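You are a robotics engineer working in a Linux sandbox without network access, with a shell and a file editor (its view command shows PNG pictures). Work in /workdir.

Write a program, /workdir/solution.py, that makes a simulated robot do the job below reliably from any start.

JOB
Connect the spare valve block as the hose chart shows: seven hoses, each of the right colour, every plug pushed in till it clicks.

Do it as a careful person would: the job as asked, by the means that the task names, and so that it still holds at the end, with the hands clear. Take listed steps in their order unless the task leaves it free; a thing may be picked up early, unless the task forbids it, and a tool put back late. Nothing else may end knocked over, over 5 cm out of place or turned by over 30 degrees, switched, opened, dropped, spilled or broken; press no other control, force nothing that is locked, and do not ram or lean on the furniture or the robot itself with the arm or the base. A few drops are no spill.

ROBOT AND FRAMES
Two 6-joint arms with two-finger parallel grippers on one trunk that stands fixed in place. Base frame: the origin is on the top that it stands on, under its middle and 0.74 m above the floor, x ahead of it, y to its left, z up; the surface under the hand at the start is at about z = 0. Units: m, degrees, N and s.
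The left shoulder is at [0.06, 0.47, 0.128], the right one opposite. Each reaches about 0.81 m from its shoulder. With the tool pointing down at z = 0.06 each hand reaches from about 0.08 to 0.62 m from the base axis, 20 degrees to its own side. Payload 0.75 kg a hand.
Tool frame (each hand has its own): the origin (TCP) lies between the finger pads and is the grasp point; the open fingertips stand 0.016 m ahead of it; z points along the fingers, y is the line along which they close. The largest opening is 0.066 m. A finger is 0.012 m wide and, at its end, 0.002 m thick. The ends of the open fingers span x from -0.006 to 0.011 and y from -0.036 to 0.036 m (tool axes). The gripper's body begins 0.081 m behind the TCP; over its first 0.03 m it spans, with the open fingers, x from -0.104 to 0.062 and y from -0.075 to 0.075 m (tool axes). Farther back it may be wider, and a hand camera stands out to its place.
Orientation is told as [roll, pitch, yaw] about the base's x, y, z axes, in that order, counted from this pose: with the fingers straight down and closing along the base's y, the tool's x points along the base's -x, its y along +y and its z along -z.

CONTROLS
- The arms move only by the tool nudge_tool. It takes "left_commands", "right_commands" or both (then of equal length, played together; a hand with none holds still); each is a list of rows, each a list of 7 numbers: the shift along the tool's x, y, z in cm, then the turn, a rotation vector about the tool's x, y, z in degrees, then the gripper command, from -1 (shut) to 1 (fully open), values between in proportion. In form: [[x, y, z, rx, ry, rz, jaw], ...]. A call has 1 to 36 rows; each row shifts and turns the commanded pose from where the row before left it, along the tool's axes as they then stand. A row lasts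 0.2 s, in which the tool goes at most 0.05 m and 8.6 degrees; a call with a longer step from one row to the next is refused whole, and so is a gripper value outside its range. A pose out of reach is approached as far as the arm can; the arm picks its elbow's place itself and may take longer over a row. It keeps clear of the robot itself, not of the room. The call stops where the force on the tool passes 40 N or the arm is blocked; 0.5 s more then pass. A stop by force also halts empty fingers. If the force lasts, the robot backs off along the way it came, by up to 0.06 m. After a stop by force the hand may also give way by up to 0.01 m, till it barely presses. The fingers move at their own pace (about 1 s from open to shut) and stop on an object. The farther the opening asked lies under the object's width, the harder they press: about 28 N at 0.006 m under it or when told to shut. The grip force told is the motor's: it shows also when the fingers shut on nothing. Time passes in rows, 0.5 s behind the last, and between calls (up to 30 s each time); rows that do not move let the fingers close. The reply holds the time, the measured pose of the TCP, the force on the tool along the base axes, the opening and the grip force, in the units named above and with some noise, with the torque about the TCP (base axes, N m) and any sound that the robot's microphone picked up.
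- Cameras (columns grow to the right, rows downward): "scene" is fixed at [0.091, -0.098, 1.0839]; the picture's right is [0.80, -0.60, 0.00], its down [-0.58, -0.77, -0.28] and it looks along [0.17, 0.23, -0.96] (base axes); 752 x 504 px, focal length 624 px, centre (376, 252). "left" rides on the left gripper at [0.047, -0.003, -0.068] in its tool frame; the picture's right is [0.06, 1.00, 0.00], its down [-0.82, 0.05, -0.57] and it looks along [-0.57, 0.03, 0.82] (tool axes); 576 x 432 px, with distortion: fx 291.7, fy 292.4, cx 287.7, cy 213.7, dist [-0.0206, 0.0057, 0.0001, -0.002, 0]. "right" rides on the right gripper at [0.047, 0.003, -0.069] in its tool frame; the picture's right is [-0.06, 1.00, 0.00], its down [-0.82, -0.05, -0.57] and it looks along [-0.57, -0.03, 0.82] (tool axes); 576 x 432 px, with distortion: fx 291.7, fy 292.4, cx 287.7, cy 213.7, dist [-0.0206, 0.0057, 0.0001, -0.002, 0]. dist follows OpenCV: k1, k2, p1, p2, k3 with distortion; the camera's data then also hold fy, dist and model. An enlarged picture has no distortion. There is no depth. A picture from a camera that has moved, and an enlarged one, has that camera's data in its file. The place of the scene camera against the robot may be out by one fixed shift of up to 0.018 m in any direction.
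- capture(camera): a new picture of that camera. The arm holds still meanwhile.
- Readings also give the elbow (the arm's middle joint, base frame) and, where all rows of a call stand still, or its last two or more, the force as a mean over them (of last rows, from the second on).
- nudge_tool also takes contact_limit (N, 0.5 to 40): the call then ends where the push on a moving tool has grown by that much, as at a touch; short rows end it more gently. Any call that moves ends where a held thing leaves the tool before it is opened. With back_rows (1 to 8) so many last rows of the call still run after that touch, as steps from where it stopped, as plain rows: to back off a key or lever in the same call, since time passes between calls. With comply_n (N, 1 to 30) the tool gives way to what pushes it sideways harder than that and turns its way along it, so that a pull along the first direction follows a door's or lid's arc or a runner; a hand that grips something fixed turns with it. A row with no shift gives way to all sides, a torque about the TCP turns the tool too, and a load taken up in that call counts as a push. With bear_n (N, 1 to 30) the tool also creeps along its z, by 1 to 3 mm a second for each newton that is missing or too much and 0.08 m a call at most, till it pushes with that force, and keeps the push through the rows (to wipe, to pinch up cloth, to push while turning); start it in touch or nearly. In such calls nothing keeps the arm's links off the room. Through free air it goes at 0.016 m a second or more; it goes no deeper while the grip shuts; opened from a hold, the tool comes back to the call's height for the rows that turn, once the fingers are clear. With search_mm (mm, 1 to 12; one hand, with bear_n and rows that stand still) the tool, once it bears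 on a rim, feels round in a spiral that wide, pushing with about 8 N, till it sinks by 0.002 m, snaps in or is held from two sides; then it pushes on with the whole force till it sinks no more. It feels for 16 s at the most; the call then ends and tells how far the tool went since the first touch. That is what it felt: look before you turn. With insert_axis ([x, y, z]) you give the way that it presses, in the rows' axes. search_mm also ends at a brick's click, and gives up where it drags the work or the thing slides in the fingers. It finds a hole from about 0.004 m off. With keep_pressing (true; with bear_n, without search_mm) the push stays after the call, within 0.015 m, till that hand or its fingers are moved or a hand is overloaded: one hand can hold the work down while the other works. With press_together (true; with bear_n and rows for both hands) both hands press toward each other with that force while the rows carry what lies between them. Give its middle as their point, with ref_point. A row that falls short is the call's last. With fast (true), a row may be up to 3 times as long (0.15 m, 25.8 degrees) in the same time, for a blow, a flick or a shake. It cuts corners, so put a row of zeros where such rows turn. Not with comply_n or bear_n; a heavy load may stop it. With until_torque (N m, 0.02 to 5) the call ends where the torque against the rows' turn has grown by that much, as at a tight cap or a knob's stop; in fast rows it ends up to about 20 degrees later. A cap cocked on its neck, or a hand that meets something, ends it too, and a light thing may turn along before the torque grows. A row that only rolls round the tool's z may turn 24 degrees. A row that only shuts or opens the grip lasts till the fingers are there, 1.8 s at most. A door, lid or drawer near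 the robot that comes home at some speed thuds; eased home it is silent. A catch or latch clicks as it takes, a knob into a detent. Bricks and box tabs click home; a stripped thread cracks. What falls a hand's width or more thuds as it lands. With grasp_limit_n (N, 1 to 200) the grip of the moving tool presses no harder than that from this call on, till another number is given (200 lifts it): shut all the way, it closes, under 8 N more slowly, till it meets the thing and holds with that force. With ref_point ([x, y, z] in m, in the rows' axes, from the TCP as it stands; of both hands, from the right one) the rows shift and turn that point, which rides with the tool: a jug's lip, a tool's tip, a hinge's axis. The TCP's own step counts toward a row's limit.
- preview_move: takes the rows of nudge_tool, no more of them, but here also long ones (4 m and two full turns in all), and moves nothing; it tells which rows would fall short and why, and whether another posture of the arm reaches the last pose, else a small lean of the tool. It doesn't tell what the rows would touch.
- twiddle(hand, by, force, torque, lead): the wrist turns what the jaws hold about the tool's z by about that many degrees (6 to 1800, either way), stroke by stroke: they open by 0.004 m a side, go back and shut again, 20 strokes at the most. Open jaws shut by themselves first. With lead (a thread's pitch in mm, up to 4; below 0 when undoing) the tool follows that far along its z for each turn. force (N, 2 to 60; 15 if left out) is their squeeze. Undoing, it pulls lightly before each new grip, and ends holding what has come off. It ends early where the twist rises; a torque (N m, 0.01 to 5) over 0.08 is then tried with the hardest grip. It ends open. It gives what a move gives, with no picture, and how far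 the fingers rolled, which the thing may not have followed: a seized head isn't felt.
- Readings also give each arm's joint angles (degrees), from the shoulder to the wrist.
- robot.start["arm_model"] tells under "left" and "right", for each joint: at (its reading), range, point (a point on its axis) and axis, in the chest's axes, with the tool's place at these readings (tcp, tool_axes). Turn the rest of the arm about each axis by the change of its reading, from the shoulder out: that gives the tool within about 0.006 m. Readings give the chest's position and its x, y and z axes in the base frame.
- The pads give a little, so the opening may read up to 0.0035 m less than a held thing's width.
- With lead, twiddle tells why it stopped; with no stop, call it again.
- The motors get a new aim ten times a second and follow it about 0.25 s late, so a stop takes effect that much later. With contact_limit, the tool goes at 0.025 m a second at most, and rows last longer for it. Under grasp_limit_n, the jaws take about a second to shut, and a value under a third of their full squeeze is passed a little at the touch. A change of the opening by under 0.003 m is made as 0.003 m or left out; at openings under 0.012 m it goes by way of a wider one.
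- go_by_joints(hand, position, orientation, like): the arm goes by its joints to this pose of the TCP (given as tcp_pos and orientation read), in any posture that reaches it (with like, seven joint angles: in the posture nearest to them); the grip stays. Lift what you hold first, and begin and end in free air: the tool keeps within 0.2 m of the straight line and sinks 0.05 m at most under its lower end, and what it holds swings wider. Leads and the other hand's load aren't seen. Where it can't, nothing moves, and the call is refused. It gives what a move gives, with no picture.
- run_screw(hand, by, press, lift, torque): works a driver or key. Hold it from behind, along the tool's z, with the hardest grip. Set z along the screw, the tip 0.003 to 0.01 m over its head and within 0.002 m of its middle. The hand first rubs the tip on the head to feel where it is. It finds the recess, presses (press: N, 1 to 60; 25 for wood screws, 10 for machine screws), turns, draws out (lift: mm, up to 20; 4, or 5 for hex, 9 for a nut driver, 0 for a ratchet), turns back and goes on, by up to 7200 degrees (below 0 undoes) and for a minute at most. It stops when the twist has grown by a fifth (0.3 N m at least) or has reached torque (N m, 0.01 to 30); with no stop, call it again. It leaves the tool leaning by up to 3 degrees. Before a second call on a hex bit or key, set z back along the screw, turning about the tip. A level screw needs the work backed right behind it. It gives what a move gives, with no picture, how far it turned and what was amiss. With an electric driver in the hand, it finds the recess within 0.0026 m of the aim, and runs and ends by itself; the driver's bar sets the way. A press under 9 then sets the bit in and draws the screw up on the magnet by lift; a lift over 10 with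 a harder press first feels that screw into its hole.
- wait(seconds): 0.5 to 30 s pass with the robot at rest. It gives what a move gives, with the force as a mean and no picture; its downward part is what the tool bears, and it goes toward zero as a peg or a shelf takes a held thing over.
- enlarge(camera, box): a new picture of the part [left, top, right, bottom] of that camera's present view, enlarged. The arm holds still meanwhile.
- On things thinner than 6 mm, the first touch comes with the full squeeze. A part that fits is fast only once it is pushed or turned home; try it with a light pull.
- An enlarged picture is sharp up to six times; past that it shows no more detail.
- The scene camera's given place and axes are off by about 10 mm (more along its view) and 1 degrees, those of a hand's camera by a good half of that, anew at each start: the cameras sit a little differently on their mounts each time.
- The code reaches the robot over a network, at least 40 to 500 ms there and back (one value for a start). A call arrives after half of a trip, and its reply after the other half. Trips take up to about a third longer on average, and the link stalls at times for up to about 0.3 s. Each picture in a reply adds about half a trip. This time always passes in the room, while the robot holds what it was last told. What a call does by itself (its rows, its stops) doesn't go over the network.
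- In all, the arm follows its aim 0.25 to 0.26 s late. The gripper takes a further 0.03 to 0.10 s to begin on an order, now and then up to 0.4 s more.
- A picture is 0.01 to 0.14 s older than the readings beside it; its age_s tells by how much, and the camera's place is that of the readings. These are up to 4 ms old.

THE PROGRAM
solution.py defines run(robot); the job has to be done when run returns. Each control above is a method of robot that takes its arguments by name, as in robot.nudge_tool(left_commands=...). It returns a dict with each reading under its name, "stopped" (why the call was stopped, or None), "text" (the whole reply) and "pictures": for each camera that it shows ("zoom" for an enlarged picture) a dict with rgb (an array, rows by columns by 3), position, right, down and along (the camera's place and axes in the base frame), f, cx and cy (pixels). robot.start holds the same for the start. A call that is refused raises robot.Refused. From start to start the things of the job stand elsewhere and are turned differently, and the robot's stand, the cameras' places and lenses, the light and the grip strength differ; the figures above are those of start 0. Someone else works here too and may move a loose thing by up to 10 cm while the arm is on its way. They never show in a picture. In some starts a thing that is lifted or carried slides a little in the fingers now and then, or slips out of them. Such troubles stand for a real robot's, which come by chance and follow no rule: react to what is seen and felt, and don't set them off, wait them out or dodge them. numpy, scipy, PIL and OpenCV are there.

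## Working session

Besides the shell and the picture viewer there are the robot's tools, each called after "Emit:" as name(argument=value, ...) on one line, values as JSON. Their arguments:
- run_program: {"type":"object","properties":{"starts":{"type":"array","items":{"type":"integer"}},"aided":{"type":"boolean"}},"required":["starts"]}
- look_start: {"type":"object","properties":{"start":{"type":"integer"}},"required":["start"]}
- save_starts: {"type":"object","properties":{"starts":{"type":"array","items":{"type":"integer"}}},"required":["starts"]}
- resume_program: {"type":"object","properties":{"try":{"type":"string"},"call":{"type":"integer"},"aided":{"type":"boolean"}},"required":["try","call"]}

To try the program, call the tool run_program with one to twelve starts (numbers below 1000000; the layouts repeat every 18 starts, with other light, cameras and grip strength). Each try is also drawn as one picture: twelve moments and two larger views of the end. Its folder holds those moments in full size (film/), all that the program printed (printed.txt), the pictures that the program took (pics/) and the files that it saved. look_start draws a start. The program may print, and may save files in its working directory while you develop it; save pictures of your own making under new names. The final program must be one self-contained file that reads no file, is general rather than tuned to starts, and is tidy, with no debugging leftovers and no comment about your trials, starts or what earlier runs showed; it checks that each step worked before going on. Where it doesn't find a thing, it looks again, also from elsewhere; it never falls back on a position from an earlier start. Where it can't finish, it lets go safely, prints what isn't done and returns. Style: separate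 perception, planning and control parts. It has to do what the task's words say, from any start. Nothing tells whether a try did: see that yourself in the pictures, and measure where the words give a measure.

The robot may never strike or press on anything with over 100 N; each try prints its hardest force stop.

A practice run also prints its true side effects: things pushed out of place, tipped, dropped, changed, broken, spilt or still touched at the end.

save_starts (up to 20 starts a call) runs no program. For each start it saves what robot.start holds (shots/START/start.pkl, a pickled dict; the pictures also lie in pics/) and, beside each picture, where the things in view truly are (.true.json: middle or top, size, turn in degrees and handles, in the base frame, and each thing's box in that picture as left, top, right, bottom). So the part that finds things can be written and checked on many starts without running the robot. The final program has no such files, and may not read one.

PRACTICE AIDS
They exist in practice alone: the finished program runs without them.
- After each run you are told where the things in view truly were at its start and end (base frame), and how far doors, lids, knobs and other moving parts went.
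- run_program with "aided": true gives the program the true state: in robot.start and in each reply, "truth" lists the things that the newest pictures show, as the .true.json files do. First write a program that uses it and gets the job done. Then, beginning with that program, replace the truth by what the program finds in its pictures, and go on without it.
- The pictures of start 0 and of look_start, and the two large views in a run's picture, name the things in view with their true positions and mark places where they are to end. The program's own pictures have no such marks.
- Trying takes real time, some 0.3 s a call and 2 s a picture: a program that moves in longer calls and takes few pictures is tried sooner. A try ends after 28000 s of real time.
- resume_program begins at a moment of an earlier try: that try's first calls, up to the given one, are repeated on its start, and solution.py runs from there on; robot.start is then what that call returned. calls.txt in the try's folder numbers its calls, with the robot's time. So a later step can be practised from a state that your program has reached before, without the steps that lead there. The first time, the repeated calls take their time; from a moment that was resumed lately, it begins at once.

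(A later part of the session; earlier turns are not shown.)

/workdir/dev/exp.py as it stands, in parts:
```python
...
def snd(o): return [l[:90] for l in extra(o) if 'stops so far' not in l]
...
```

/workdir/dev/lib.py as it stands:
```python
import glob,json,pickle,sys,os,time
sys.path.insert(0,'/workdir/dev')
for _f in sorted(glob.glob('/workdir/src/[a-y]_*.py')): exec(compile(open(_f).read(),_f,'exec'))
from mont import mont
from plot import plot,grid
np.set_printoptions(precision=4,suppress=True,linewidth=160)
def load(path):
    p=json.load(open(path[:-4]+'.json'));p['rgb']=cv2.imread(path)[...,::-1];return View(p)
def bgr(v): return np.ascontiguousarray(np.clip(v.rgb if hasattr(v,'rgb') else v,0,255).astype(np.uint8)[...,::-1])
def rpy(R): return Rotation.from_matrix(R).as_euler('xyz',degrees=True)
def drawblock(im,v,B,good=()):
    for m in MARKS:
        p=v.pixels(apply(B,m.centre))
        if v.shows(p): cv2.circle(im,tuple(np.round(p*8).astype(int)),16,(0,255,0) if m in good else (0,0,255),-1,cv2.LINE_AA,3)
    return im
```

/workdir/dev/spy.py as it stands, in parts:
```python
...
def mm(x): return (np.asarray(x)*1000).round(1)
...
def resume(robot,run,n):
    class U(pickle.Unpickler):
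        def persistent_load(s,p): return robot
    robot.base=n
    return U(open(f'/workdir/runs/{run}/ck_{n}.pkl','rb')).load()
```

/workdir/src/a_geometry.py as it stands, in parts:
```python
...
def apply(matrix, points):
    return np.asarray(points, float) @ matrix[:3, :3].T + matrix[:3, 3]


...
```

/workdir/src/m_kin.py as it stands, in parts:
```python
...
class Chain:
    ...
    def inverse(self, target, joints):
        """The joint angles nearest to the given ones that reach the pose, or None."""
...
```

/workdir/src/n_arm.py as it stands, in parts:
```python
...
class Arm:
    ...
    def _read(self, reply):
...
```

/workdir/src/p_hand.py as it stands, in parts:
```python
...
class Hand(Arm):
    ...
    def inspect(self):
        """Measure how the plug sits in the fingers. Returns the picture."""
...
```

```bash
cd /workdir && cat src/d_plugs.py src/e_fit.py src/f_trace.py dev/exp.py dev/data.py dev/mont.py
```

```text
# ----------------------------------------------------------------------------
# Perception: plugs and hoses on the table
# A plug's frame: origin in the middle of its hexagon, x toward the tip of its stem.
# ----------------------------------------------------------------------------

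COLOURS = ("blue", "black", "red")
HOSE_LENGTH = 0.246
PLUG_HEIGHT = 0.007
CELL = 0.001


def disc(radius):
    return cv2.getStructuringElement(cv2.MORPH_ELLIPSE, (2 * radius + 1, 2 * radius + 1))


def wood_colour(view):
    """The table's log colour in this picture: the median of what looks like wood."""
    rgb = view.rgb[::4, ::4][view.hidden[::4, ::4] == 0]
    woody = (blueness(rgb) < -0.12) & (blueness(rgb) > -0.9) & (abs(redness(rgb) - 0.17) < 0.2) & (lightness(rgb) > 4.0)
    return np.median(log_colour(rgb[woody] if woody.sum() > 200 else rgb), axis=0)


def materials(view):
    """How much each pixel looks like blue, black and red hose and like bare metal, from 0 to 1."""
    logs = cv2.GaussianBlur(log_colour(view.rgb), (0, 0), 0.6) - wood_colour(view)
    cool, warm, light = logs[..., 2] - logs[..., 0], logs[..., 0] - logs[..., 1], logs.mean(-1)
    blue, red = ramp(cool, 0.55, 0.85), ramp(warm, 0.35, 0.65)
    plain = (1 - blue) * (1 - red)
    black = ramp(light, -0.75, -1.1) * plain
    metal = np.minimum(1, ramp(cool, 0.06, 0.22) + 0.3 * ramp(light, -0.35, -0.65)) * plain * ramp(light, -1.5, -1.1)
    return np.dstack([blue, black, red, metal]).astype(np.float32)


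class TableMap:
    """A picture's materials laid out on the table, one cell to the millimetre; rows run along x."""

    def __init__(self, view, centre, reach):
        self.corner = np.asarray(centre[:2]) - round(reach / CELL) * CELL
        grid = plane_grid(np.r_[centre[:2], PLUG_HEIGHT], np.eye(3)[1], np.eye(3)[0], reach, reach, CELL)
        self.layers, seen = view.sample(apply(inverse(view.camera), grid), view.materials)
        rays = view.camera[:3, 3] - grid
        self.seen = seen & (rays[..., 2] > 0.42 * np.linalg.norm(rays, axis=-1))
        self.layers[..., 3] = cv2.morphologyEx(self.layers[..., 3], cv2.MORPH_OPEN, disc(2))
        self.layers *= self.seen[..., None]

    def blurred(self, sigma):
        return cv2.GaussianBlur(self.layers, (0, 0), sigma / CELL)

    def at(self, image, points):
        cells = np.clip(np.rint((points - self.corner) / CELL).astype(int), 0, len(image) - 1)
        return image[cells[..., 0], cells[..., 1]]


class Plug:
    def __init__(self, frame, colour, score):
        self.frame, self.colour, self.score = frame, colour, score

    @property
    def centre(self):
        return self.frame[:3, 3]

    @property
    def yaw(self):
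        return heading(self.frame[:3, 0])


def detect_plugs(view, centre, reach):
    """Plugs that lie within reach of a place: a metal body with a hose running from one of its ends."""
    table = TableMap(view, centre, reach)
    fine, soft = table.blurred(0.0012), table.blurred(0.0025)
    hose_near = cv2.dilate(soft[..., :3].max(-1), np.ones((41, 41), np.uint8))
    spots = np.argwhere(((soft[..., 3] > 0.5) & (hose_near > 0.5) & (table.blurred(0.012)[..., 3] < 0.6))[::2, ::2])
    spots = spots * 2 * CELL + table.corner
    yaws = np.arange(0, 360, 7.5)
    axes = np.array([euler(0, 0, yaw)[:2, :2] for yaw in yaws])

    def probe(image, *offsets):
        return table.at(image, spots[None, :, None] + (np.array(offsets) * 0.001 @ axes.transpose(0, 2, 1)).swapaxes(0, 1)[:, None])
    body = probe(soft[..., 3], (-7, 0), (0, 0), (7, 0), (0, 3), (0, -3)).mean(0)
    stem = probe(fine[..., 3], (14, 0), (18, 0)).mean(0)
    hose = probe(fine[..., :3], (-15, 0), (-20, 0), (-25, 0), (-30, 0), (-36, 0)).mean(0)
    beside_body = [probe(soft[..., 3], (-5, 14 * s), (6, 13 * s), (20, 10 * s)).mean(0) for s in (1, -1)]
    beside_hose = [probe(fine[..., :3], (-24, 9 * s), (-32, 9 * s)).mean(0) for s in (1, -1)]
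    ahead = probe(cv2.dilate(fine[..., :3], disc(5)), (2, 0), (8, 0), (14, 0)).mean(0)
    seen = probe(table.seen, (12, 0), (0, 8), (0, -8), (-25, 7), (-25, -7)).all(0)

    def clear(sides):
        return 1 - 0.55 * np.minimum(*sides) - 0.45 * np.maximum(*sides)
    metal = (0.8 * body + 0.2 * stem) * clear(beside_body) * seen
    scores = np.sqrt(np.maximum(0, metal[..., None] * hose * clear(beside_hose) * (1 - 0.7 * ahead)))
    plugs = []
    while scores.size and scores.max() > 0.55:
        spot, yaw, colour = np.unravel_index(np.argmax(scores), scores.shape)
        frame = pose(np.r_[spots[spot], PLUG_HEIGHT], euler(0, 0, yaws[yaw]))
        plugs.append(Plug(frame, COLOURS[colour], float(scores.max())))
        scores[np.linalg.norm((spots - spots[spot]) @ axes[yaw] / [0.022, 0.011], axis=1) < 1] = 0
    return plugs


# ----------------------------------------------------------------------------
# Perception: a plug's exact pose, from its edges in a close picture
# ----------------------------------------------------------------------------

HEX_HALF, HEX_FLAT, CHAMFER = 0.01136, 0.007, 0.00093
STEM_TIP, STEM_RADIUS = 0.02486, 0.00293
COLLAR_END, COLLAR_RADIUS = -0.0165, 0.00573
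HOSE_RADIUS = 0.0029
RING_INNER, RING_OUTER = 0.0055, 0.009
EDGE_BINS = 12
FINE_STEP = np.array([4e-5] * 3 + [2e-3] * 3)


def round_x(x, radius, angles):
    return np.stack(np.broadcast_arrays(x, radius * np.cos(angles), radius * np.sin(angles)), -1)


def inside_plug(points):
    x, radius = points[..., 0], np.hypot(points[..., 1], points[..., 2])
    flats = np.abs(points @ round_x(0.0, 1.0, np.radians([0, 60, 120])).T).max(-1)
    body = flats < HEX_FLAT - np.maximum(0, abs(x) - HEX_HALF + CHAMFER)
    stem = (x < STEM_TIP) & (radius < STEM_RADIUS - np.maximum(0, x - STEM_TIP + CHAMFER))
    rear = radius < np.where(x > COLLAR_END, COLLAR_RADIUS, HOSE_RADIUS)
    return np.where(x > HEX_HALF, stem, np.where(x > -HEX_HALF, body, rear))


def plug_edges(eye):
    """Points and tangents of the edges and outlines that show from a place in the plug's frame."""
    def hexagon(x, flat):
        return round_x(x, flat / np.cos(np.pi / 6), np.radians(np.arange(30, 391, 60)))
    rims = [hexagon(side * (HEX_HALF - cut), HEX_FLAT - CHAMFER + cut) for cut in (CHAMFER, 0) for side in (-1, 1)]
    lines = [np.linspace(rims[0][k], rims[1][k], 7) for k in range(6)]
    lines += [np.linspace(rim[k], rim[k + 1], 4) for rim in rims[:2] for k in range(6)]
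    lines += [np.linspace(rim[k], rim[k + 1], 3) for rim in rims[2:] for k in range(6)]
    lines.append(round_x(COLLAR_END, COLLAR_RADIUS, np.linspace(0, 2 * np.pi, 25)))
    toward, distance = np.arctan2(eye[2], eye[1]), max(np.hypot(eye[1], eye[2]), 0.01)
    for start, end, radius in ((HEX_HALF, STEM_TIP - CHAMFER, STEM_RADIUS), (COLLAR_END, -HEX_HALF, COLLAR_RADIUS),
                               (COLLAR_END - 0.008, COLLAR_END, HOSE_RADIUS)):
        lines += [round_x(np.linspace(start, end, 5), radius, toward + side * np.arccos(radius / distance)) for side in (-1, 1)]
    cut = CHAMFER if STEM_TIP - eye[0] > distance else 0.0
    lines.append(round_x(STEM_TIP - cut, STEM_RADIUS - CHAMFER + cut, toward + np.linspace(-1.5, 1.5, 9)))
    points = np.vstack([(line[1:] + line[:-1]) / 2 for line in lines])
    tangents = np.vstack([line[1:] - line[:-1] for line in lines])
    rays = (eye - points) / np.linalg.norm(eye - points, axis=1)[:, None]
    shown = ~inside_plug(points[:, None] * [1, 1.03, 1.03] + rays[:, None] * np.arange(0.001, 0.04, 0.001)[:, None]).any(1)
    return points[shown], tangents[shown]


class EdgeMap:
    """Edge strength by direction around a point, resampled to a fixed number of cells to the millimetre."""

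    STEP, HALF = 0.00016, 0.036

    def __init__(self, view, centre):
        along = unit(centre)
        right = unit(np.cross([0, 1, 0], along))
        self.axes, self.distance = np.array([right, np.cross(along, right), along]), np.linalg.norm(centre)
        grid = plane_grid(centre, *self.axes[:2], self.HALF, self.HALF, self.STEP)
        logs = cv2.GaussianBlur(log_colour(view.sample(grid)[0]), (0, 0), 1.3)
        dx, dy = (cv2.Sobel(logs, cv2.CV_32F, *order, scale=0.125) for order in ((1, 0), (0, 1)))
        xx, xy, yy = (dx * dx).mean(-1), (dx * dy).mean(-1), (dy * dy).mean(-1)
        angle, strength = 0.5 * np.arctan2(2 * xy, xx - yy), np.sqrt(xx + yy)
        floor = 3 * np.median(strength) + 0.004
        strength /= floor + cv2.dilate(strength, disc(3))
        self.maps = [strength ** 2 * np.abs(np.cos(angle - np.pi * k / EDGE_BINS)) ** 12 for k in range(EDGE_BINS)]

    def blurred(self, sigma):
        return np.array([cv2.GaussianBlur(m, (0, 0), sigma / self.STEP) for m in self.maps])

    def cells(self, points):
        points = points @ self.axes.T
        return (points[..., :2] / points[..., 2:] * self.distance + self.HALF) / self.STEP


def fit_plug(view, guess, spread, rolls=(0.0, 30.0)):
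    """The plug's pose in the camera near the guess, and how well its edges match, from 0 to 1."""
    edges = EdgeMap(view, guess[:3, 3])
    coarse, *finer = [edges.blurred(sigma) for sigma in (0.0005, 0.0003, 0.00017, 0.0001)]
    random = np.random.default_rng(0)

    def placed(sixes, roll):
        rotation = Rotation.from_rotvec(sixes[..., 3:] * [0, 1, 1]) * Rotation.from_rotvec((sixes[..., 3:4] + roll) * [1, 0, 0])
        return guess[:3, :3] @ rotation.as_matrix(), apply(guess, sixes[..., :3])

    def rate(sixes, roll, maps):
        rotation, centre = placed(sixes.mean(0), roll)
        points, tangents = plug_edges(-centre @ rotation)
        run = edges.cells((points + tangents) @ rotation.T + centre) - edges.cells(points @ rotation.T + centre)
        bins = np.rint(np.arctan2(run[:, 0], -run[:, 1]) / np.pi * EDGE_BINS).astype(int) % EDGE_BINS
        rotations, centres = placed(sixes, roll)
        cells = edges.cells(points @ rotations.transpose(0, 2, 1) + centres[:, None])
        cells = np.clip(np.rint(cells).astype(int), 0, maps.shape[1] - 1)
        return maps[bins, cells[..., 1], cells[..., 0]].mean(1) * np.exp(-0.01 * ((sixes / spread) ** 2).sum(1))

    def refine(mean, covariance, roll, maps, rounds):
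        for _ in range(rounds):
            sixes = random.multivariate_normal(mean, covariance, 400)
            scores = rate(sixes, roll, maps)
            elite = sixes[np.argsort(-scores)[:40]]
            mean, covariance = elite.mean(0), 1.5 * np.cov(elite.T) + np.diag(FINE_STEP ** 2)
        return scores.max(), mean, covariance, roll
    seeds = []
    for roll in np.radians(rolls):
        sixes = random.normal(size=(12000, 6)) * spread
        scores = rate(sixes, roll, coarse)
        for _ in range(4):
            seed = sixes[np.argmax(scores)]
            seeds.append(refine(seed, np.diag((spread / 3) ** 2), roll, finer[0], 4))
            scores[np.linalg.norm((sixes - seed) / spread, axis=1) < 1.2] = 0
    for maps, keep in zip(finer[1:], (3, 1)):
        seeds = [refine(*seed[1:], maps, 5) for seed in sorted(seeds, key=lambda s: -s[0])[:keep]]
    score, mean, _, roll = seeds[0]
    return pose(*placed(mean, roll)[::-1]), float(score)


def fit_ring(view, mouth):
    """A port's frame in the camera, moved to where the upper arc of its blue ring is seen; None if it isn't."""
    blue, step = cv2.GaussianBlur(blueness(view.rgb), (0, 0), 1.0), 0.00025
    patch = view.sample(apply(mouth, plane_grid(0, np.eye(3)[1], UP, 0.018, 0.018, step)), blue)[0]
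    _, y, z = np.moveaxis(plane_grid(0, np.eye(3)[1], UP, 0.011, 0.011, step), -1, 0)
    radius = np.hypot(y, z)
    band = ((radius > RING_INNER) & (radius < RING_OUTER)).astype(np.float32)
    found = peak(np.nan_to_num(cv2.matchTemplate(patch, band, cv2.TM_CCOEFF_NORMED,
                                                 mask=((z > -0.002) & (radius < 0.011)).astype(np.float32))))
    if found is None or found[1] < 0.6:
        return None
    shift = np.r_[0.0, found[0] * step - 0.007]
    angles, offsets = np.radians(np.arange(-15, 196, 7.5)), np.arange(-0.001, 0.00101, 0.00004)
    profiles, seen = view.sample(apply(mouth, shift + round_x(0.0, RING_OUTER + offsets, angles[:, None])), blue)
    fall = np.maximum(-np.gradient(profiles, axis=1), 1e-6) ** 3
    rim = apply(mouth, shift + round_x(0.0, RING_OUTER + fall @ offsets / fall.sum(1), angles))[seen.all(1)]
    eye, rays = inverse(mouth)[:3, 3], rim @ mouth[:3, :3]

    def misfit(centre):
        hits = eye + rays * ((centre[0] - eye[0]) / rays[:, :1])
        return np.r_[(np.linalg.norm(hits - centre, axis=1) - RING_OUTER) / 0.00008, centre[0] / 0.001]
    return mouth @ pose(least_squares(misfit, shift, loss="soft_l1", x_scale=0.001).x)


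# ----------------------------------------------------------------------------
# Perception: following hoses across several pictures
# ----------------------------------------------------------------------------

TRACE_STEPS = 30
UNSEEN = 0.45


class Survey:
    """Several pictures of the table, with the plugs that they show."""

    def __init__(self, block):
        self.block, self.views, self.plugs = block, [], []

    def add(self, view, reach=0.33):
        for part in BLOCK_PARTS:
            view.hide(apply(inverse(view.camera) @ self.block, part))
        view.materials = materials(view)
        self.views.append(view)
        found = detect_plugs(view, view.camera[:3, 3] + 0.08 * unit(view.camera[:3, 2] * [1, 1, 0]), reach)
        merged = []
        for plug in sorted(self.plugs + found, key=lambda p: -p.score):
            if not any(np.linalg.norm(apply(inverse(other.frame), plug.centre) / [0.024, 0.012, 1]) < 1 for other in merged):
                merged.append(plug)
        self.plugs = merged

    def ridge(self, points, across, colour):
        """How much a hose of this colour seems to pass through each point, by the views that see it."""
        probes = points + np.array([0, -0.008, 0.008])[:, None, None] * across
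        total, weights, best = 0.0, 0.0, 0.0
        for view in self.views:
            values, seen = view.sample(apply(inverse(view.camera), probes), view.materials)
            values, seen = values[..., COLOURS.index(colour)], seen.all(0)
            ridge = np.maximum(values[0] - 0.35 * values[1:].sum(0), 0) * seen
            weight = seen / np.linalg.norm(points - view.camera[:3, 3], axis=1) ** 4
            total, weights, best = total + ridge * weight, weights + weight, np.maximum(best, ridge)
        return np.where(weights > 0, (best + total / np.maximum(weights, 1e-9)) / 2, UNSEEN)

    def trace(self, frame, colour, beam=600):
        """Likely courses of the hose that leaves a plug in this pose: their points, last headings and scores."""
        step, turns = HOSE_LENGTH / TRACE_STEPS, np.radians([-30, -18, -9, 0, 9, 18, 30])
        paths = apply(frame, [[[COLLAR_END, 0, 0]]])
        headings, scores = np.radians([heading(-frame[:3, 0])]), np.zeros(1)
        for k in range(TRACE_STEPS):
            parents = np.repeat(np.arange(len(scores)), len(turns))
            bends = np.tile(turns, len(scores))
            headings = headings[parents] + bends
            along = np.c_[np.cos(headings), np.sin(headings), np.zeros(len(headings))]
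            points = paths[parents, -1] + step * along
            points[:, 2] = HOSE_RADIUS + (frame[2, 3] - HOSE_RADIUS) * (1 + np.cos(np.pi * min(1, k * step / 0.15))) / 2
            scores = scores[parents] + self.ridge(points, np.cross(UP, along), colour) - 2.5 * bends ** 2
            order = np.argsort(-scores)
            cells = np.c_[points[order, :2] / 0.003, headings[order] / 0.3].round().astype(int) @ [1000003, 1009, 1]
            keep = order[np.sort(np.unique(cells, return_index=True)[1])[:beam]]
            paths = np.concatenate([paths[parents[keep]], points[keep, None]], 1)
            headings, scores = headings[keep], scores[keep]
        return paths, np.degrees(headings), scores / TRACE_STEPS


def link(courses, plug):
    """The best of these courses that ends in the plug's collar, and its score."""
    paths, headings, scores = courses
    miss = apply(inverse(plug.frame), paths[:, -1]) - [COLLAR_END, 0, 0]
    penalty = (miss[:, 0] / 0.05) ** 2 + (miss[:, 1] / 0.025) ** 2 + (wrap(headings - plug.yaw) / 120) ** 2
    best = np.argmax(scores - penalty)
    return paths[best], float((scores - penalty)[best])


from lib import *
from kin import Log
def TP(p,r=0,pi=0,y=0): return pose(p,euler(r,pi,y)@TOOL_DOWN)
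def show(a,tag=''):
    T=a.tool;print(tag,a.reply['time_s'],T[:3,3],rpy(T[:3,:3]@TOOL_DOWN).round(1),'F',a.force,'gap',a.gap,a.reply['stopped'],extra(a.reply))
def extra(o): return [l for l in o['text'].split('\n') if not l.startswith(('left_','right_','time_s','chest','left joints','right joints','truth'))]
def calibrate(A,verbose=False):
    s=A.sign;c=Calibration(A);log=[]
    for p,e in [([0.24,0.10,0.16],[0,-50,-22]),([0.22,0.03,0.14],[0,-45,0]),([0.22,-0.02,0.14],[-10,-30,0])]:
        A.move(TP([p[0],p[1]*s,p[2]],e[0]*s,e[1],e[2]*s),shift=0.045,degrees=8,still=2);v=A.look();r=find_block(v)
        log.append(len(r[1]) if r else 0)
        if r: break
    c.add(v,r[0])
    for p,e in [([-0.14,0.15,0.09],[0,-20,-40]),([-0.11,0.06,0.14],[0,-8,0]),([-0.09,0.03,0.08],[-20,-35,0]),([-0.12,0.05,0.06],[10,-40,20])]:
        for dy in (0,0.02,0.04,0.06,0.08):
            try: path=A.solve([c.block@TP([p[0],(p[1]+dy)*s,p[2]],e[0]*s,e[1],e[2]*s)],0.045,8)
            except OutOfReach: continue
            if path[-1][2]>np.radians(40): break
        A.follow(path,still=2);v=A.look()
        g=inverse(v.camera)@c.block;r=track_block(v,g)
        if r and len(r[1])>=12:
            d=difference(r[0],g);log.append((len(r[1]),round(np.linalg.norm(d[:3])*1000,1)));c.add(v,r[0])
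        else: log.append(None)
    c.log=log
    if verbose: print(A.side,log,'offs',np.degrees(A.offsets).round(1),'mount',A.mount_error,'block',c.block[:3,3],rpy(c.block[:3,:3]))
    return c
def plugs(o): return [t for t in o['truth'] if t['name']=='hose plug'] if isinstance(o['truth'],list) else [t for t in o['truth']['things'] if t['name']=='hose plug']
def state(*a): pickle.dump(a,open('state.pkl','wb'))
def grasp_pose(P,yaw,lean=22,back=0.006): return pose(P,euler(0,0,yaw))@pose([-back,0,0])@TP([0,0,0],0,-lean,0)@pose([0,0,-0.011])
def truth(o):
    t=o['truth'];t=t if isinstance(t,list) else t['things']
    return [(x['centre'],x['yaw'],x['tilt']) for x in t if x['name']=='hose plug']
def scene(robot,P,r=120):
    sc=View(robot.start['pictures']['scene']) if 'scene' in robot.start['pictures'] else robot.sc
    p=sc.pixels(apply(inverse(sc.reported),P))
    return robot.enlarge(camera='scene',box=[max(0,int(p[0]-r)),max(0,int(p[1]-r*.67)),min(752,int(p[0]+r)),min(504,int(p[1]+r*.67))])
def restore(robot,d):
    A=Arm.__new__(Arm);A.__dict__.update(d);A.robot=robot;return A
def keep(A): return {k:v for k,v in A.__dict__.items() if k!='robot'}
def near(o,P):
    t=truth(o);return min(t,key=lambda x:np.linalg.norm(np.array(x[0])-P)) if t else None
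def snd(o): return [l[:90] for l in extra(o) if 'stops so far' not in l]
def line(a,tag=''):
    T=a.tool;print(tag,(T[:3,3]*1000).round(1),rpy(T[:3,:3]@TOOL_DOWN).round(1),'F',a.force,'gap',a.gap,snd(a.reply))
from exp import *
def unpack(d):
    v=View.__new__(View);v.__dict__.update(d);v.rgb=v.rgb.astype(np.float32);return v
def survey(s):
    d=pickle.load(open(glob.glob(f'/workdir/runs/02[01]_start{s}/data.pkl')[0],'rb'))
    for a in d.values():
        a['views']=[unpack(v) for v in a['views']];arm=a['arm'];a['mount']=mount=arm['given_mount']@small_pose(arm['mount_error'])
        for v in a['views']:
            v.hidden=np.zeros(v.rgb.shape[:2],np.uint8)
            for sg in (-1,1): v.hide(apply(inverse(mount),finger_corners(0.066,sg)))
    return d
def true_plugs(s):
    out={}
    for f in glob.glob(f'/workdir/shots/{s}/pics/*.true.json'):
        col=None
        for t in json.load(open(f))['things']:
            if 'air hose' in t['name']: col=t['name'].split()[0]
            if t['name']=='hose plug': out[tuple(t['centre'])]=(t['yaw']+90,t['tilt'],col)
    return out
def ortho(v,x0,x1,y0,y1,step=0.001,z=0.007):
    g=plane_grid(np.array([(x0+x1)/2,(y0+y1)/2,z]),np.array([0,-1.,0]),np.array([-1.,0,0]),(y1-y0)/2,(x1-x0)/2,step)
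    im,ok=v.sample(apply(inverse(v.camera),g));return im*ok[...,None]
def tile(ims,c,out='/workdir/v/a.png'):
    h=max(i.shape[0] for i in ims);w=max(i.shape[1] for i in ims);r=(len(ims)+c-1)//c
    M=np.zeros((r*h,c*w,3),np.uint8)
    for k,i in enumerate(ims): M[k//c*h:k//c*h+i.shape[0],k%c*w:k%c*w+i.shape[1]]=i
    cv2.imwrite(out,M)
def drawplug(im,v,P,col=(0,255,0),k=1):
    pts,tan=plug_edges(inverse(P)[:3,3])
    for p,t in zip(pts,tan):
        q=((v.pixels(apply(P,[p-t*.3,p+t*.3]))+.5)*k-.5)*8
        cv2.line(im,tuple(q[0].astype(int)),tuple(q[1].astype(int)),col,1,cv2.LINE_AA,3)
    return im
def closeups(s,run='022'):
    D=pickle.load(open(f'/workdir/runs/{run}_start{s}/data.pkl','rb'))
    for d in D: d['v']=unpack(d['v'])
    return D
def crop(v,P,w=400,h=500,gamma=.7,R=0.032):
    k=h/(2*R/P[2,3]*v.focal[0]);im=cv2.resize(bgr(np.clip((v.rgb/255)**gamma*255,0,255)),None,fx=k,fy=k,interpolation=cv2.INTER_CUBIC);drawplug(im,v,P,k=k)
    c=(v.pixels(P[:3,3])*k).astype(int);im=cv2.copyMakeBorder(im,h,h,w,w,0);return im[c[1]+h//2:c[1]+h+h//2,c[0]+w//2:c[0]+w+w//2]
import sys, cv2, numpy as np, os
def mont(files,out,cols=2,w=None,flip=False,label=True):
    ims=[]
    for f in files:
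        im=cv2.imread(f) if isinstance(f,str) else f
        if flip: im=np.ascontiguousarray(im[::-1,::-1])
        if w: im=cv2.resize(im,(w,int(im.shape[0]*w/im.shape[1])),interpolation=cv2.INTER_AREA if w<im.shape[1] else cv2.INTER_CUBIC)
        if label and isinstance(f,str): cv2.putText(im,os.path.basename(f)[:-4],(4,16),0,0.5,(0,255,0),1)
        ims.append(im)
    W=max(i.shape[1] for i in ims)
    rows=[]
    for k in range(0,len(ims),cols):
        r=ims[k:k+cols];H=max(i.shape[0] for i in r)
        c=np.zeros((H,W*cols,3),np.uint8)
        for j,i in enumerate(r): c[:i.shape[0],j*W:j*W+i.shape[1]]=i
        rows.append(c)
    cv2.imwrite(out,np.vstack(rows))
if __name__=='__main__':
    import argparse
    a=argparse.ArgumentParser();a.add_argument('f',nargs='+');a.add_argument('-o',default='/workdir/v/a.png');a.add_argument('-c',type=int,default=2);a.add_argument('-w',type=int);a.add_argument('-r',action='store_true')
    a=a.parse_args();mont(a.f,a.o,a.c,a.w,a.r)
```

```bash
cd /workdir && ls runs | tail -20 && cat runs/025_start3/printed.txt && ls runs/024_* && cat runs/024_start3/printed.txt | head -150
```

```text
020_start7
020_start8
021_start10
021_start11
021_start12
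021_start13
021_start14
021_start15
021_start16
021_start17
021_start9
022_start10
022_start14
022_start3
022_start7
023_start10
023_start3
024_start10
024_start3
025_start3
left [ 0.3912 -0.0273  0.0341] {'4': array([0.121, 0.047, 0.   ]), '3': array([0.126, 0.094, 0.   ]), '2': array([0.132, 0.142, 0.   ]), '1': array([0.138, 0.189, 0.   ])}
3 plug [0.2453 0.1398 0.007 ] 180.0
   fit q 0.38 [-2.8  0.2  0.7] [-1.7  2.3  1.6]
   creep err [ 0.1 -0.2 -0.1] [ 0.  -0.  -0.1] F [ 0.7 -0.8 -2.4]
 roll -0.0
   fit q 0.29 [-0.5 -0.6  0.3] [-1.6  1.6 -0.1]
   ring [0.9 0.5 0.3]
   creep err [ 0.9 -0.4  0.7] [ 0.1 -0.1 -0.4] F [ 2.3 -6.2 -3.7]
   press [-13.   -0.9   1.1] [ 1. -5. -3.] 14.6  
   press [-13.   -0.8   1.2] [-4.  2. -4.] 14.6  
   press [-13.   -0.8   1.4] [-11.  13.  -6.] 14.6  
   press [-12.7   0.1   1.1] [-12.  11.  -3.] 14.6  
   press [-12.6   0.2   1.1] [-15.  12.  -4.] 14.6  
 depth 0.0022349389298331364 False
CK 52 started
runs/024_start10:
calls.txt
data.pkl
film
film.png
log.pkl
pics
printed.txt
solution.py

runs/024_start3:
calls.txt
data.pkl
film
film.png
log.pkl
pics
printed.txt
solution.py
left [ 0.3913 -0.0272  0.034 ] {'4': array([0.121, 0.047, 0.   ]), '3': array([0.126, 0.095, 0.   ]), '2': array([0.132, 0.142, 0.   ]), '1': array([0.138, 0.189, 0.   ])}
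4 plug [0.2456 0.1405 0.007 ] 180.0
   fit q 0.39 [-2.1  1.6  0.7] [-0.8  2.3  1.5]
   creep err [-0.1 -0.1 -0.3] [-0.1  0.1 -0. ] F [ 7.5 -9.2 -2.6]
 roll -0.0
   fit q 0.27 [-0.4 -0.7  0. ] [-0.9  2.1  0. ]
   ring [ 0.3  0.3 -0. ]
   creep err [-1.1  2.1 -1.9] [0.5 0.1 0.2] F [-8.9 20.5 -0.8]
   press [-13.1   0.5   1.6] [-4.8  7.6  1.9] 14.6 
   press [-12.6   0.1   1.3] [-7.6 11.5  1.7] 14.6 
   press [-10.5   0.3  -0.9] [-8.5 14.8  1.3] 14.6 
   press [-10.    0.2  -0.8] [-12.6  20.5  -0.6] 14.6 
   press [-9.8  0.2 -0.8] [-8.7 11.2  1. ] 14.6 
   press [-8.5 -0.  -0.7] [-3.5 -5.9  3.6] 14.6 
   press [-8.2  0.1 -0.7] [-9.5  3.7  2.1] 14.6 
   press [-6.   0.  -0.5] [-17.3  21.9  -3.4] 14.6 
 depth 0.00887298160788456 False
   creep err [-0.3 -0.3 -1.1] [-0.1  0.2 -0. ] F [-5.4 13.8  1.5]
   press [-33.    0.6   1.2] [-10.2  20.8  -0.2] 9.2 
   press [-32.4   0.4  -0.7] [-12.2  20.7   0.4] 9.2 
   press [-32.9  -0.1  -0.1] [-16.   22.3  -1.7] 9.2 
   press [-32.7  -0.5   0.1] [-19.2  20.2  -0.4] 9.6 
   press [-32.5  -0.6   0. ] [-21.1  16.5   1.2] 9.6 
   press [-31.6  -0.1   0.3] [-26.1  23.3  -0.5] 9.6 
   press [-30.8   0.1   0.1] [-24.2  15.3   2.6] 9.6 
   press [-30.6   0.2  -0.1] [-22.    3.9   4.6] 9.6 
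   press [-28.8   1.   -0.1] [-3.8  8.5 -1.8] 9.0 (False, 'stopped in row 2 (left hand): the force on the tool passed its limit at 40 N (the readings are from after the stop); the commanded pose is now the measured one')
 home False
3 plug [0.3028 0.2149 0.007 ] -172.50000000000003
   fit q 0.39 [-2.7  0.2  1.1] [-0.4  2.2  1.9]
   creep err [-0.9 -1.4  0.3] [-0.3  0.3 -0.1] F [-8.2  7.7  1.3]
 roll -0.0
   fit q 0.27 [-1.8 -0.7  0. ] [-0.7  1.9  0.1]
   ring [0.9 0.4 0.3]
   creep err [-0.9 -1.2  0.7] [-0.1 -0.  -0.2] F [-8.5 17.3 -0.4]
   press [-12.2   0.7  -0.9] [-9.  18.2 -0.2] 14.6 
   press [-11.4   0.2  -0.7] [-5.9  8.   0. ] 14.6 
   press [-11.    0.1  -0.7] [-5.7  5.7  0.4] 14.6 
   press [-10.4   0.3  -0.8] [-8.7  7.9 -1.4] 14.6 
   press [-10.    0.3  -0.5] [-10.7  13.6  -3.6] 14.6 
   press [-8.8 -0.2 -0.3] [-16.3  20.4  -4.4] 14.6 
   press [-7.9 -0.2 -0.4] [-16.9  17.2  -3.3] 14.6 
   press [-6.1 -0.1 -0.3] [-20.1  21.   -4.6] 14.6 
 depth 0.008780833378844017 False
   creep err [-0.8 -0.1  0.3] [ 0.1 -0.2 -0.1] F [-8.9 16.8  0.6]
   press [-33.7   1.5   0.5] [-7.6 15.9  0.8] 9.0 
   press [-32.9   0.7  -0.2] [-13.   17.5  -0.1] 9.0 
   press [-32.8   0.5  -0.2] [-14.8  16.3  -0.2] 9.0 
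   press [-32.7  -0.4   0.3] [-14.7  11.    0.9] 8.8 
   press [-32.4  -0.6   0.2] [-20.1  15.3   1.5] 9.0 
   press [-32.3  -0.7  -0.1] [-24.1  20.3   0.6] 9.0 
   press [-32.2  -1.   -0.1] [-18.4   0.9   3.9] 9.2 
   press [-32.2  -1.   -0.3] [-28.4  18.6   0.4] 9.2 
   press [-32.2  -1.1  -0.2] [-29.   14.2   0.9] 9.2 
   press [-32.2  -1.2  -0.1] [-32.9  15.   -0.5] 9.2 
   press [-32.2  -1.1  -0.1] [-33.3  14.4  -0.6] 9.6 
   press [-32.2  -1.1  -0.1] [-33.1   9.    1.1] 9.4 
   press [-32.2  -1.   -0.1] [-34.1   7.3   1.5] 9.2 
   press [-32.2  -1.1   0. ] [-37.1   9.1   1.3] 9.2 
   press [-32.3  -1.4  -0.7] [-1.7  4.3  0. ] 9.2 (False, 'stopped in row 2 (left hand): the force on the tool passed its limit at 40 N (the readings are from after the stop); the commanded pose is now the measured one')
 home False
[(array([0.108, 0.021]), 165), (array([0.108, 0.063]), 158)]
right [ 0.4099 -0.0189  0.0339] {'5': array([ 0.13 , -0.076,  0.   ]), '6': array([ 0.131, -0.124,  0.   ]), '7': array([ 0.133, -0.172,  0.   ])}
5 plug [ 0.2361 -0.1888  0.007 ] 180.0
   fit q 0.42 [ 1.4 -0.7 -0.3] [-0.   1.9  0.7]
   creep err [-1.9 -0.   1.1] [-0.2  0.3  0.2] F [-13.9 -14.5   8. ]
 roll 0.0
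   fit q 0.31 [-2.3  1.  -0.7] [0.7 1.5 0.5]
   ring [ 0.7 -0.3  0.2]
   creep err [-2.6  0.  -1.5] [-0.3  0.4 -0.1] F [ -7.8 -13.8   0.5]
   press [-13.5   0.3   1.4] [-4.  -6.4  1.1] 14.6 
   press [-13.4   0.5   1.1] [-5.2 -4.8  3.6] 14.6 
   press [-12.    0.1  -0.9] [ -9.1 -11.6   0.5] 14.6 
   press [-11.4   0.4  -0.8] [-5.8 -3.3  1.2] 14.6 
   press [-10.1   0.2  -0.8] [-14.2 -13.8  -1.7] 14.6 
   press [-9.8  0.4 -0.7] [-16.4 -15.1  -2.8] 14.6 
   press [-9.2  0.5 -0.5] [-12.9  -4.5  -0.6] 14.6 
   press [-7.6  0.2 -0.6] [-13.1  -5.7  -0.6] 14.6 
   press [-7.3  0.3 -0.6] [-15.5  -9.7  -4.2] 14.6 
   press [-6.6  0.2 -0.6] [-18.3  -8.1  -4.9] 14.6 
 depth 0.00827225381246928 False
   creep err [-1.2  0.6  1. ] [-0.2 -0.3  0.2] F [ -8.7 -16.1  -0.9]
   press [-34.2  -2.2   0.9] [-5.4 -8.1  1.5] 9.0 
   press [-33.1  -2.6   0.6] [ -9.3 -13.2   1.3] 9.2 
   press [-32.1  -0.4  -0.4] [-12.4 -14.9  -0.9] 9.2 
   press [-32.1  -0.2  -0.4] [-10.9  -7.6   2.3] 9.2 
   press [-32.    0.1  -0.3] [-16.9 -11.2   0.8] 9.2 
   press [-31.9   0.1  -0.1] [-18.6 -11.2   0.5] 9.2 
   press [-31.9   0.3  -0. ] [-17.   -5.5   0.6] 9.2 
   press [-31.7   0.7  -0.1] [-19.4  -3.5   0.8] 9.2 
   press [-31.6   1.1   0. ] [-24.4  -9.6  -0.7] 9.6 
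   press [-31.3   1.1   0.2] [-25.9  -6.1  -0.7] 9.6 
   press [-29.8   0.5   1.2] [-31.2 -11.3  -1.6] 9.8 
   press [-26.   -1.2   1.6] [-26.3  -3.7   0.9] 9.6 (True, None)
 home True
[(array([0.125, 0.069]), 158), (array([ 0.125, -0.065]), 180), (array([0.127, 0.025]), 165), (array([0.021, 0.041]), -38)]
```

View /workdir/start0/pics/000_scene.png

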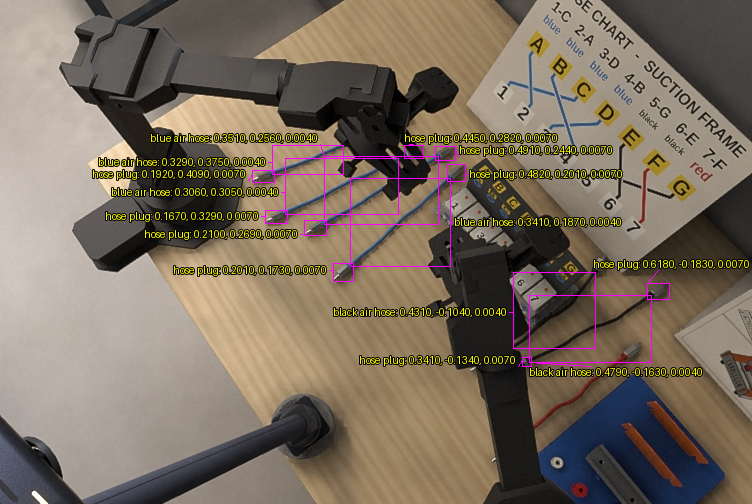

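```bash
cd /workdir && cat dev/kin.py | tail -30; cat > solution.py <<'EOF'
import sys;sys.path.insert(0,'/workdir/dev')
from spy import *
def st(H,m,pt,tag=''):
    print(tag,H.reply['time_s'],mm(apply(inverse(m)@H.tool,pt)),(H.force@m[:3,:3]).round(0),round(H.gap*1000,1),snd(H.reply))
@spied
def run(robot):
    H,m,depth=resume(robot,'025_start3',52)
    tip=apply(H.held,[STEM_TIP,0,0]);st(H,m,tip,'start')
    ax=(H.aim[:3,:3].T@m[:3,0]).tolist()
    for n in (12,20,30):
        H._read(robot.nudge_tool(left_commands=[[0,0,0,0,0,0,-1]]*10,bear_n=n,search_mm=2,insert_axis=ax))
        st(H,m,tip,n);print(H.reply['text'].split('\n')[-3:])
        h0=H.held.copy()
        try: H.inspect();print('slip',mm((inverse(h0)@H.held)[:3,3]))
        except Setback as e: print(e)
        tip=apply(H.held,[STEM_TIP,0,0]);st(H,m,tip,'true')
EOF
```

```text
    def fk(s,q,jac=False):
        R=np.eye(3);t=np.zeros(3);A=[];P=[]
        for i in range(6):
            A.append(R@s.ax[i]);P.append(R@s.pt[i]+t)
            Ri=Rot.from_rotvec(s.ax[i]*(q[i]-s.at[i])).as_matrix()
            t=t+R@(s.pt[i]-Ri@s.pt[i]);R=R@Ri
        p=R@s.tcp+t
        if not jac: return p,R@s.R
        A=np.array(A);P=np.array(P)
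        return p,R@s.R,np.vstack([np.cross(A,p-P).T,A.T])
    def ik(s,p,R,q):
        q=np.array(q,float)
        for _ in range(50):
            pp,RR,J=s.fk(q,True)
            e=np.r_[p-pp,Rot.from_matrix(R@RR.T).as_rotvec()]
            if np.abs(e).max()<1e-7: break
            d=np.linalg.solve(J.T@J+1e-6*np.eye(6),J.T@e)
            q+=d*min(1,0.3/np.abs(d).max())
        return q
class Log:
    def __init__(s,robot):
        s._r=robot;s.log=[('start',{},s.strip(robot.start))];s.start=robot.start;s.Refused=robot.Refused
    @staticmethod
    def strip(o):
        o=dict(o);o['pictures']={c:{k:v for k,v in p.items() if k!='rgb'} for c,p in o.get('pictures',{}).items()};return o
    def __getattr__(s,n):
        def f(**k):
            o=getattr(s._r,n)(**k);s.log.append((n,k,s.strip(o)));return o
        return f
    def save(s): pickle.dump(s.log,open('log.pkl','wb'))
```

Emit:
resume_program(try="025_start3", call=52)

```text
start 3: the program ran to its end; ended at 86 s after 6 calls; force stops 2, the hardest at 40 N; side effects: air pluga is still touched; picture: runs/026_start3/film.png
truly, at the start (base frame, m): blue air hose middle [0.432, 0.31, 0.004]; hose plug middle [0.292, 0.294, 0.007], turned -84.0 degrees; hose plug middle [0.572, 0.325, 0.007], turned -84.0 degrees; blue air hose middle [0.321, 0.257, 0.007]; hose plug middle [0.188, 0.302, 0.007], turned -106.0 degrees; hose plug middle [0.45, 0.2, 0.008], turned -118.0 degrees; blue air hose middle [0.449, 0.248, 0.004]; hose plug middle [0.31, 0.224, 0.007], turned -79.0 degrees; hose plug middle [0.589, 0.266, 0.007], turned -84.0 degrees; blue air hose middle [0.395, 0.155, 0.004]; hose plug middle [0.254, 0.149, 0.007], turned -87.0 degrees; hose plug middle [0.536, 0.162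, 0.007], turned -87.0 degrees; black air hose middle [0.371, -0.182, 0.004]; hose plug middle [0.23, -0.187, 0.007], turned -88.0 degrees; hose plug middle [0.512, -0.179, 0.007], turned -88.0 degrees; black air hose middle [0.407, -0.234, 0.004]
truly, at the end (base frame, m): blue air hose middle [0.432, 0.31, 0.004]; hose plug middle [0.292, 0.294, 0.007], turned -84.0 degrees; hose plug middle [0.572, 0.325, 0.007], turned -84.0 degrees; blue air hose middle [0.321, 0.257, 0.007]; hose plug middle [0.188, 0.302, 0.007], turned -106.0 degrees; hose plug middle [0.45, 0.2, 0.008], turned -118.0 degrees; blue air hose middle [0.449, 0.248, 0.004]; hose plug middle [0.31, 0.224, 0.007], turned -79.0 degrees; hose plug middle [0.589, 0.266, 0.007], turned -84.0 degrees; blue air hose middle [0.257, 0.035, 0.015]; hose plug middle [0.394, 0.019, 0.033], turned 91.0 degrees; hose plug middle [0.122, 0.074, 0.007], turned 71.0 degrees; black air hose middle [0.371, -0.182, 0.004]; hose plug middle [0.23, -0.187, 0.007], turned -88.0 degrees; hose plug middle [0.512, -0.179, 0.007], turned -88.0 degrees; black air hose middle [0.407, -0.234, 0.004]
start 74.0 [2.2 0.1 1. ] [-15.  12.  -4.] 14.6 []
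12 77.3 [ 8.2 -0.3  1.6] [ 1. -1. -1.] 14.4 ['the left tool went since the first touch: [0.0059, -0.0005, 0.0012]', 'stopped in row 10 (left hand): it sank and bears again, or is held from two sides; the com']
['chest position: [-0.0001, -0.0001, 0.1279]', 'chest axes: [[1.0, 0.0, 0.0], [0.0, 1.0, 0.0], [0.0, 0.0, 1.0]]', 'stopped in row 10 (left hand): it sank and bears again, or is held from two sides; the commanded pose is now the measured one']
   fit q 0.29 [-0.5  0.  -0.5] [-3.8  5.7  0.6]
slip [-0.5  0.  -0.5]
true 77.3 [ 7.5 -0.3 -0.9] [ 1. -1. -1.] 14.4 ['the left tool went since the first touch: [0.0059, -0.0005, 0.0012]', 'stopped in row 10 (left hand): it sank and bears again, or is held from two sides; the com']
20 81.9 [10.5 -0.6 -5.4] [  6. -11.   1.] 14.4 ['the left tool went since the first touch: [0.0033, -0.0003, -0.0033]', 'stopped in row 10 (left hand): the force on the tool passed its limit at 40 N (the reading']
['chest axes: [[1.0, 0.0, 0.0], [0.0, 1.0, 0.0], [0.0, 0.0, 1.0]]', 'stops so far: 1, the hardest at 40 N', 'stopped in row 10 (left hand): the force on the tool passed its limit at 40 N (the readings are from after the stop); the commanded pose is now the measured one']
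   fit q 0.28 [-0.7  0.1  0.6] [-10.4  -8.8   1.1]
slip [-0.7  0.1  0.6]
true 81.9 [10.2 -0.4 -0.7] [  6. -11.   1.] 14.4 ['the left tool went since the first touch: [0.0033, -0.0003, -0.0033]', 'stopped in row 10 (left hand): the force on the tool passed its limit at 40 N (the reading']
30 85.3 [10.4  0.  -2.1] [ 1. -1.  1.] 14.2 ['the left tool went since the first touch: [0.0004, 0.0001, -0.0007]', 'stopped in row 10 (left hand): the force on the tool passed its limit at 40 N (the reading']
['chest axes: [[1.0, 0.0, 0.0], [0.0, 1.0, 0.0], [0.0, 0.0, 1.0]]', 'stops so far: 2, the hardest at 40 N', 'stopped in row 10 (left hand): the force on the tool passed its limit at 40 N (the readings are from after the stop); the commanded pose is now the measured one']
   fit q 0.29 [-0.1  0.1  0.2] [-12.2  -1.9   0.1]
slip [-0.1  0.1  0.2]
true 85.3 [10.3  0.1 -0.8] [ 1. -1.  1.] 14.2 ['the left tool went since the first touch: [0.0004, 0.0001, -0.0007]', 'stopped in row 10 (left hand): the force on the tool passed its limit at 40 N (the reading']
```

```bash
cd /workdir && grep -il "snap" runs/*/printed.txt runs/*/calls.txt; ls runs | head -40 | tr '\n' ' '; for f in $(grep -il "snap" runs/*/printed.txt | head -5); do echo == $f; grep -i -B14 -m1 snap $f | cut -c1-190; done
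```

```text
runs/017_start14/printed.txt
002_start1 003_start0 004_start0 005_start0 006_start0 006_start14 006_start9 007_start0 008_start14 009_start14 010_start14 011_start14 012_start14 013_start14 014_start14 015_start14 016_start14 017_start14 018_start14 019_start0 019_start1 019_start2 019_start3 019_start4 019_start5 019_start6 019_start7 019_start8 020_start0 020_start1 020_start2 020_start3 020_start4 020_start5 020_start6 020_start7 020_start8 021_start10 021_start11 021_start12 == runs/017_start14/printed.txt
0 [359.6  88.4  41.9] [ -0.7 -21.7   1.1] F [0.09, -1.26, -3.23] 0.009 ([0.394, 0.087, 0.035], 91.0, 88) []
1 [361.7  89.6  42.1] [ -0.6 -21.8   1.1] F [-3.06, 1.59, -3.11] 0.009 ([0.394, 0.087, 0.035], 91.0, 88) []
2 [362.2  88.8  43.1] [ -0.9 -21.9   1.4] F [-5.92, 5.7, -3.95] 0.009 ([0.394, 0.087, 0.035], 90.0, 88) []
3 [362.3  88.7  43.2] [ -0.9 -21.9   1.5] F [-7.88, 6.02, -3.7] 0.0093 ([0.394, 0.087, 0.035], 90.0, 88) []
4 [362.5  88.7  43.3] [ -0.9 -21.9   1.5] F [-7.2, 1.12, -1.48] 0.0093 ([0.394, 0.087, 0.035], 90.0, 88) []
5 [362.5  88.7  43.2] [ -0.9 -21.9   1.5] F [-9.59, 1.41, 0.39] 0.0093 ([0.394, 0.087, 0.035], 90.0, 88) []
6 [362.6  88.7  43.2] [ -0.9 -21.9   1.5] F [-13.59, 4.39, 0.81] 0.0093 ([0.394, 0.087, 0.035], 90.0, 88) []
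7 [362.7  88.8  43.1] [ -0.9 -21.9   1.5] F [-14.86, 4.6, 2.22] 0.0093 ([0.394, 0.087, 0.035], 90.0, 88) []
8 [362.8  89.1  42.7] [ -0.9 -21.8   1.5] F [-16.36, 2.99, 2.22] 0.0096 ([0.394, 0.087, 0.034], 90.0, 89) []
9 [363.3  89.7  40.9] [ -0.7 -21.7   1.5] F [-19.58, 7.02, 1.19] 0.0096 ([0.394, 0.087, 0.034], 89.0, 91) []
10 [363.5  89.6  40.5] [ -0.7 -21.6   1.4] F [-23.5, 11.99, -0.32] 0.0096 ([0.394, 0.087, 0.033], 89.0, 92) []
11 [363.8  89.5  40.5] [ -0.7 -21.6   1.4] F [-22.92, 6.83, 0.16] 0.0096 ([0.394, 0.087, 0.034], 89.0, 92) []
12 [364.   89.3  40.7] [ -0.7 -21.6   1.3] F [-24.07, 6.73, -0.9] 0.0096 ([0.395, 0.087, 0.034], 89.0, 91) []
13 [364.3  89.1  41. ] [ -1.  -21.7   1.9] F [-25.32, 8.11, -1.25] 0.0096 ([0.395, 0.087, 0.034], 90.0, 91) []
14 [367.5  89.8  42.5] [ -1.2 -21.9   2.5] F [-29.13, 13.85, -3.88] 0.0099 ([0.398, 0.088, 0.034], 88.0, 89) ['heard: snap']
```

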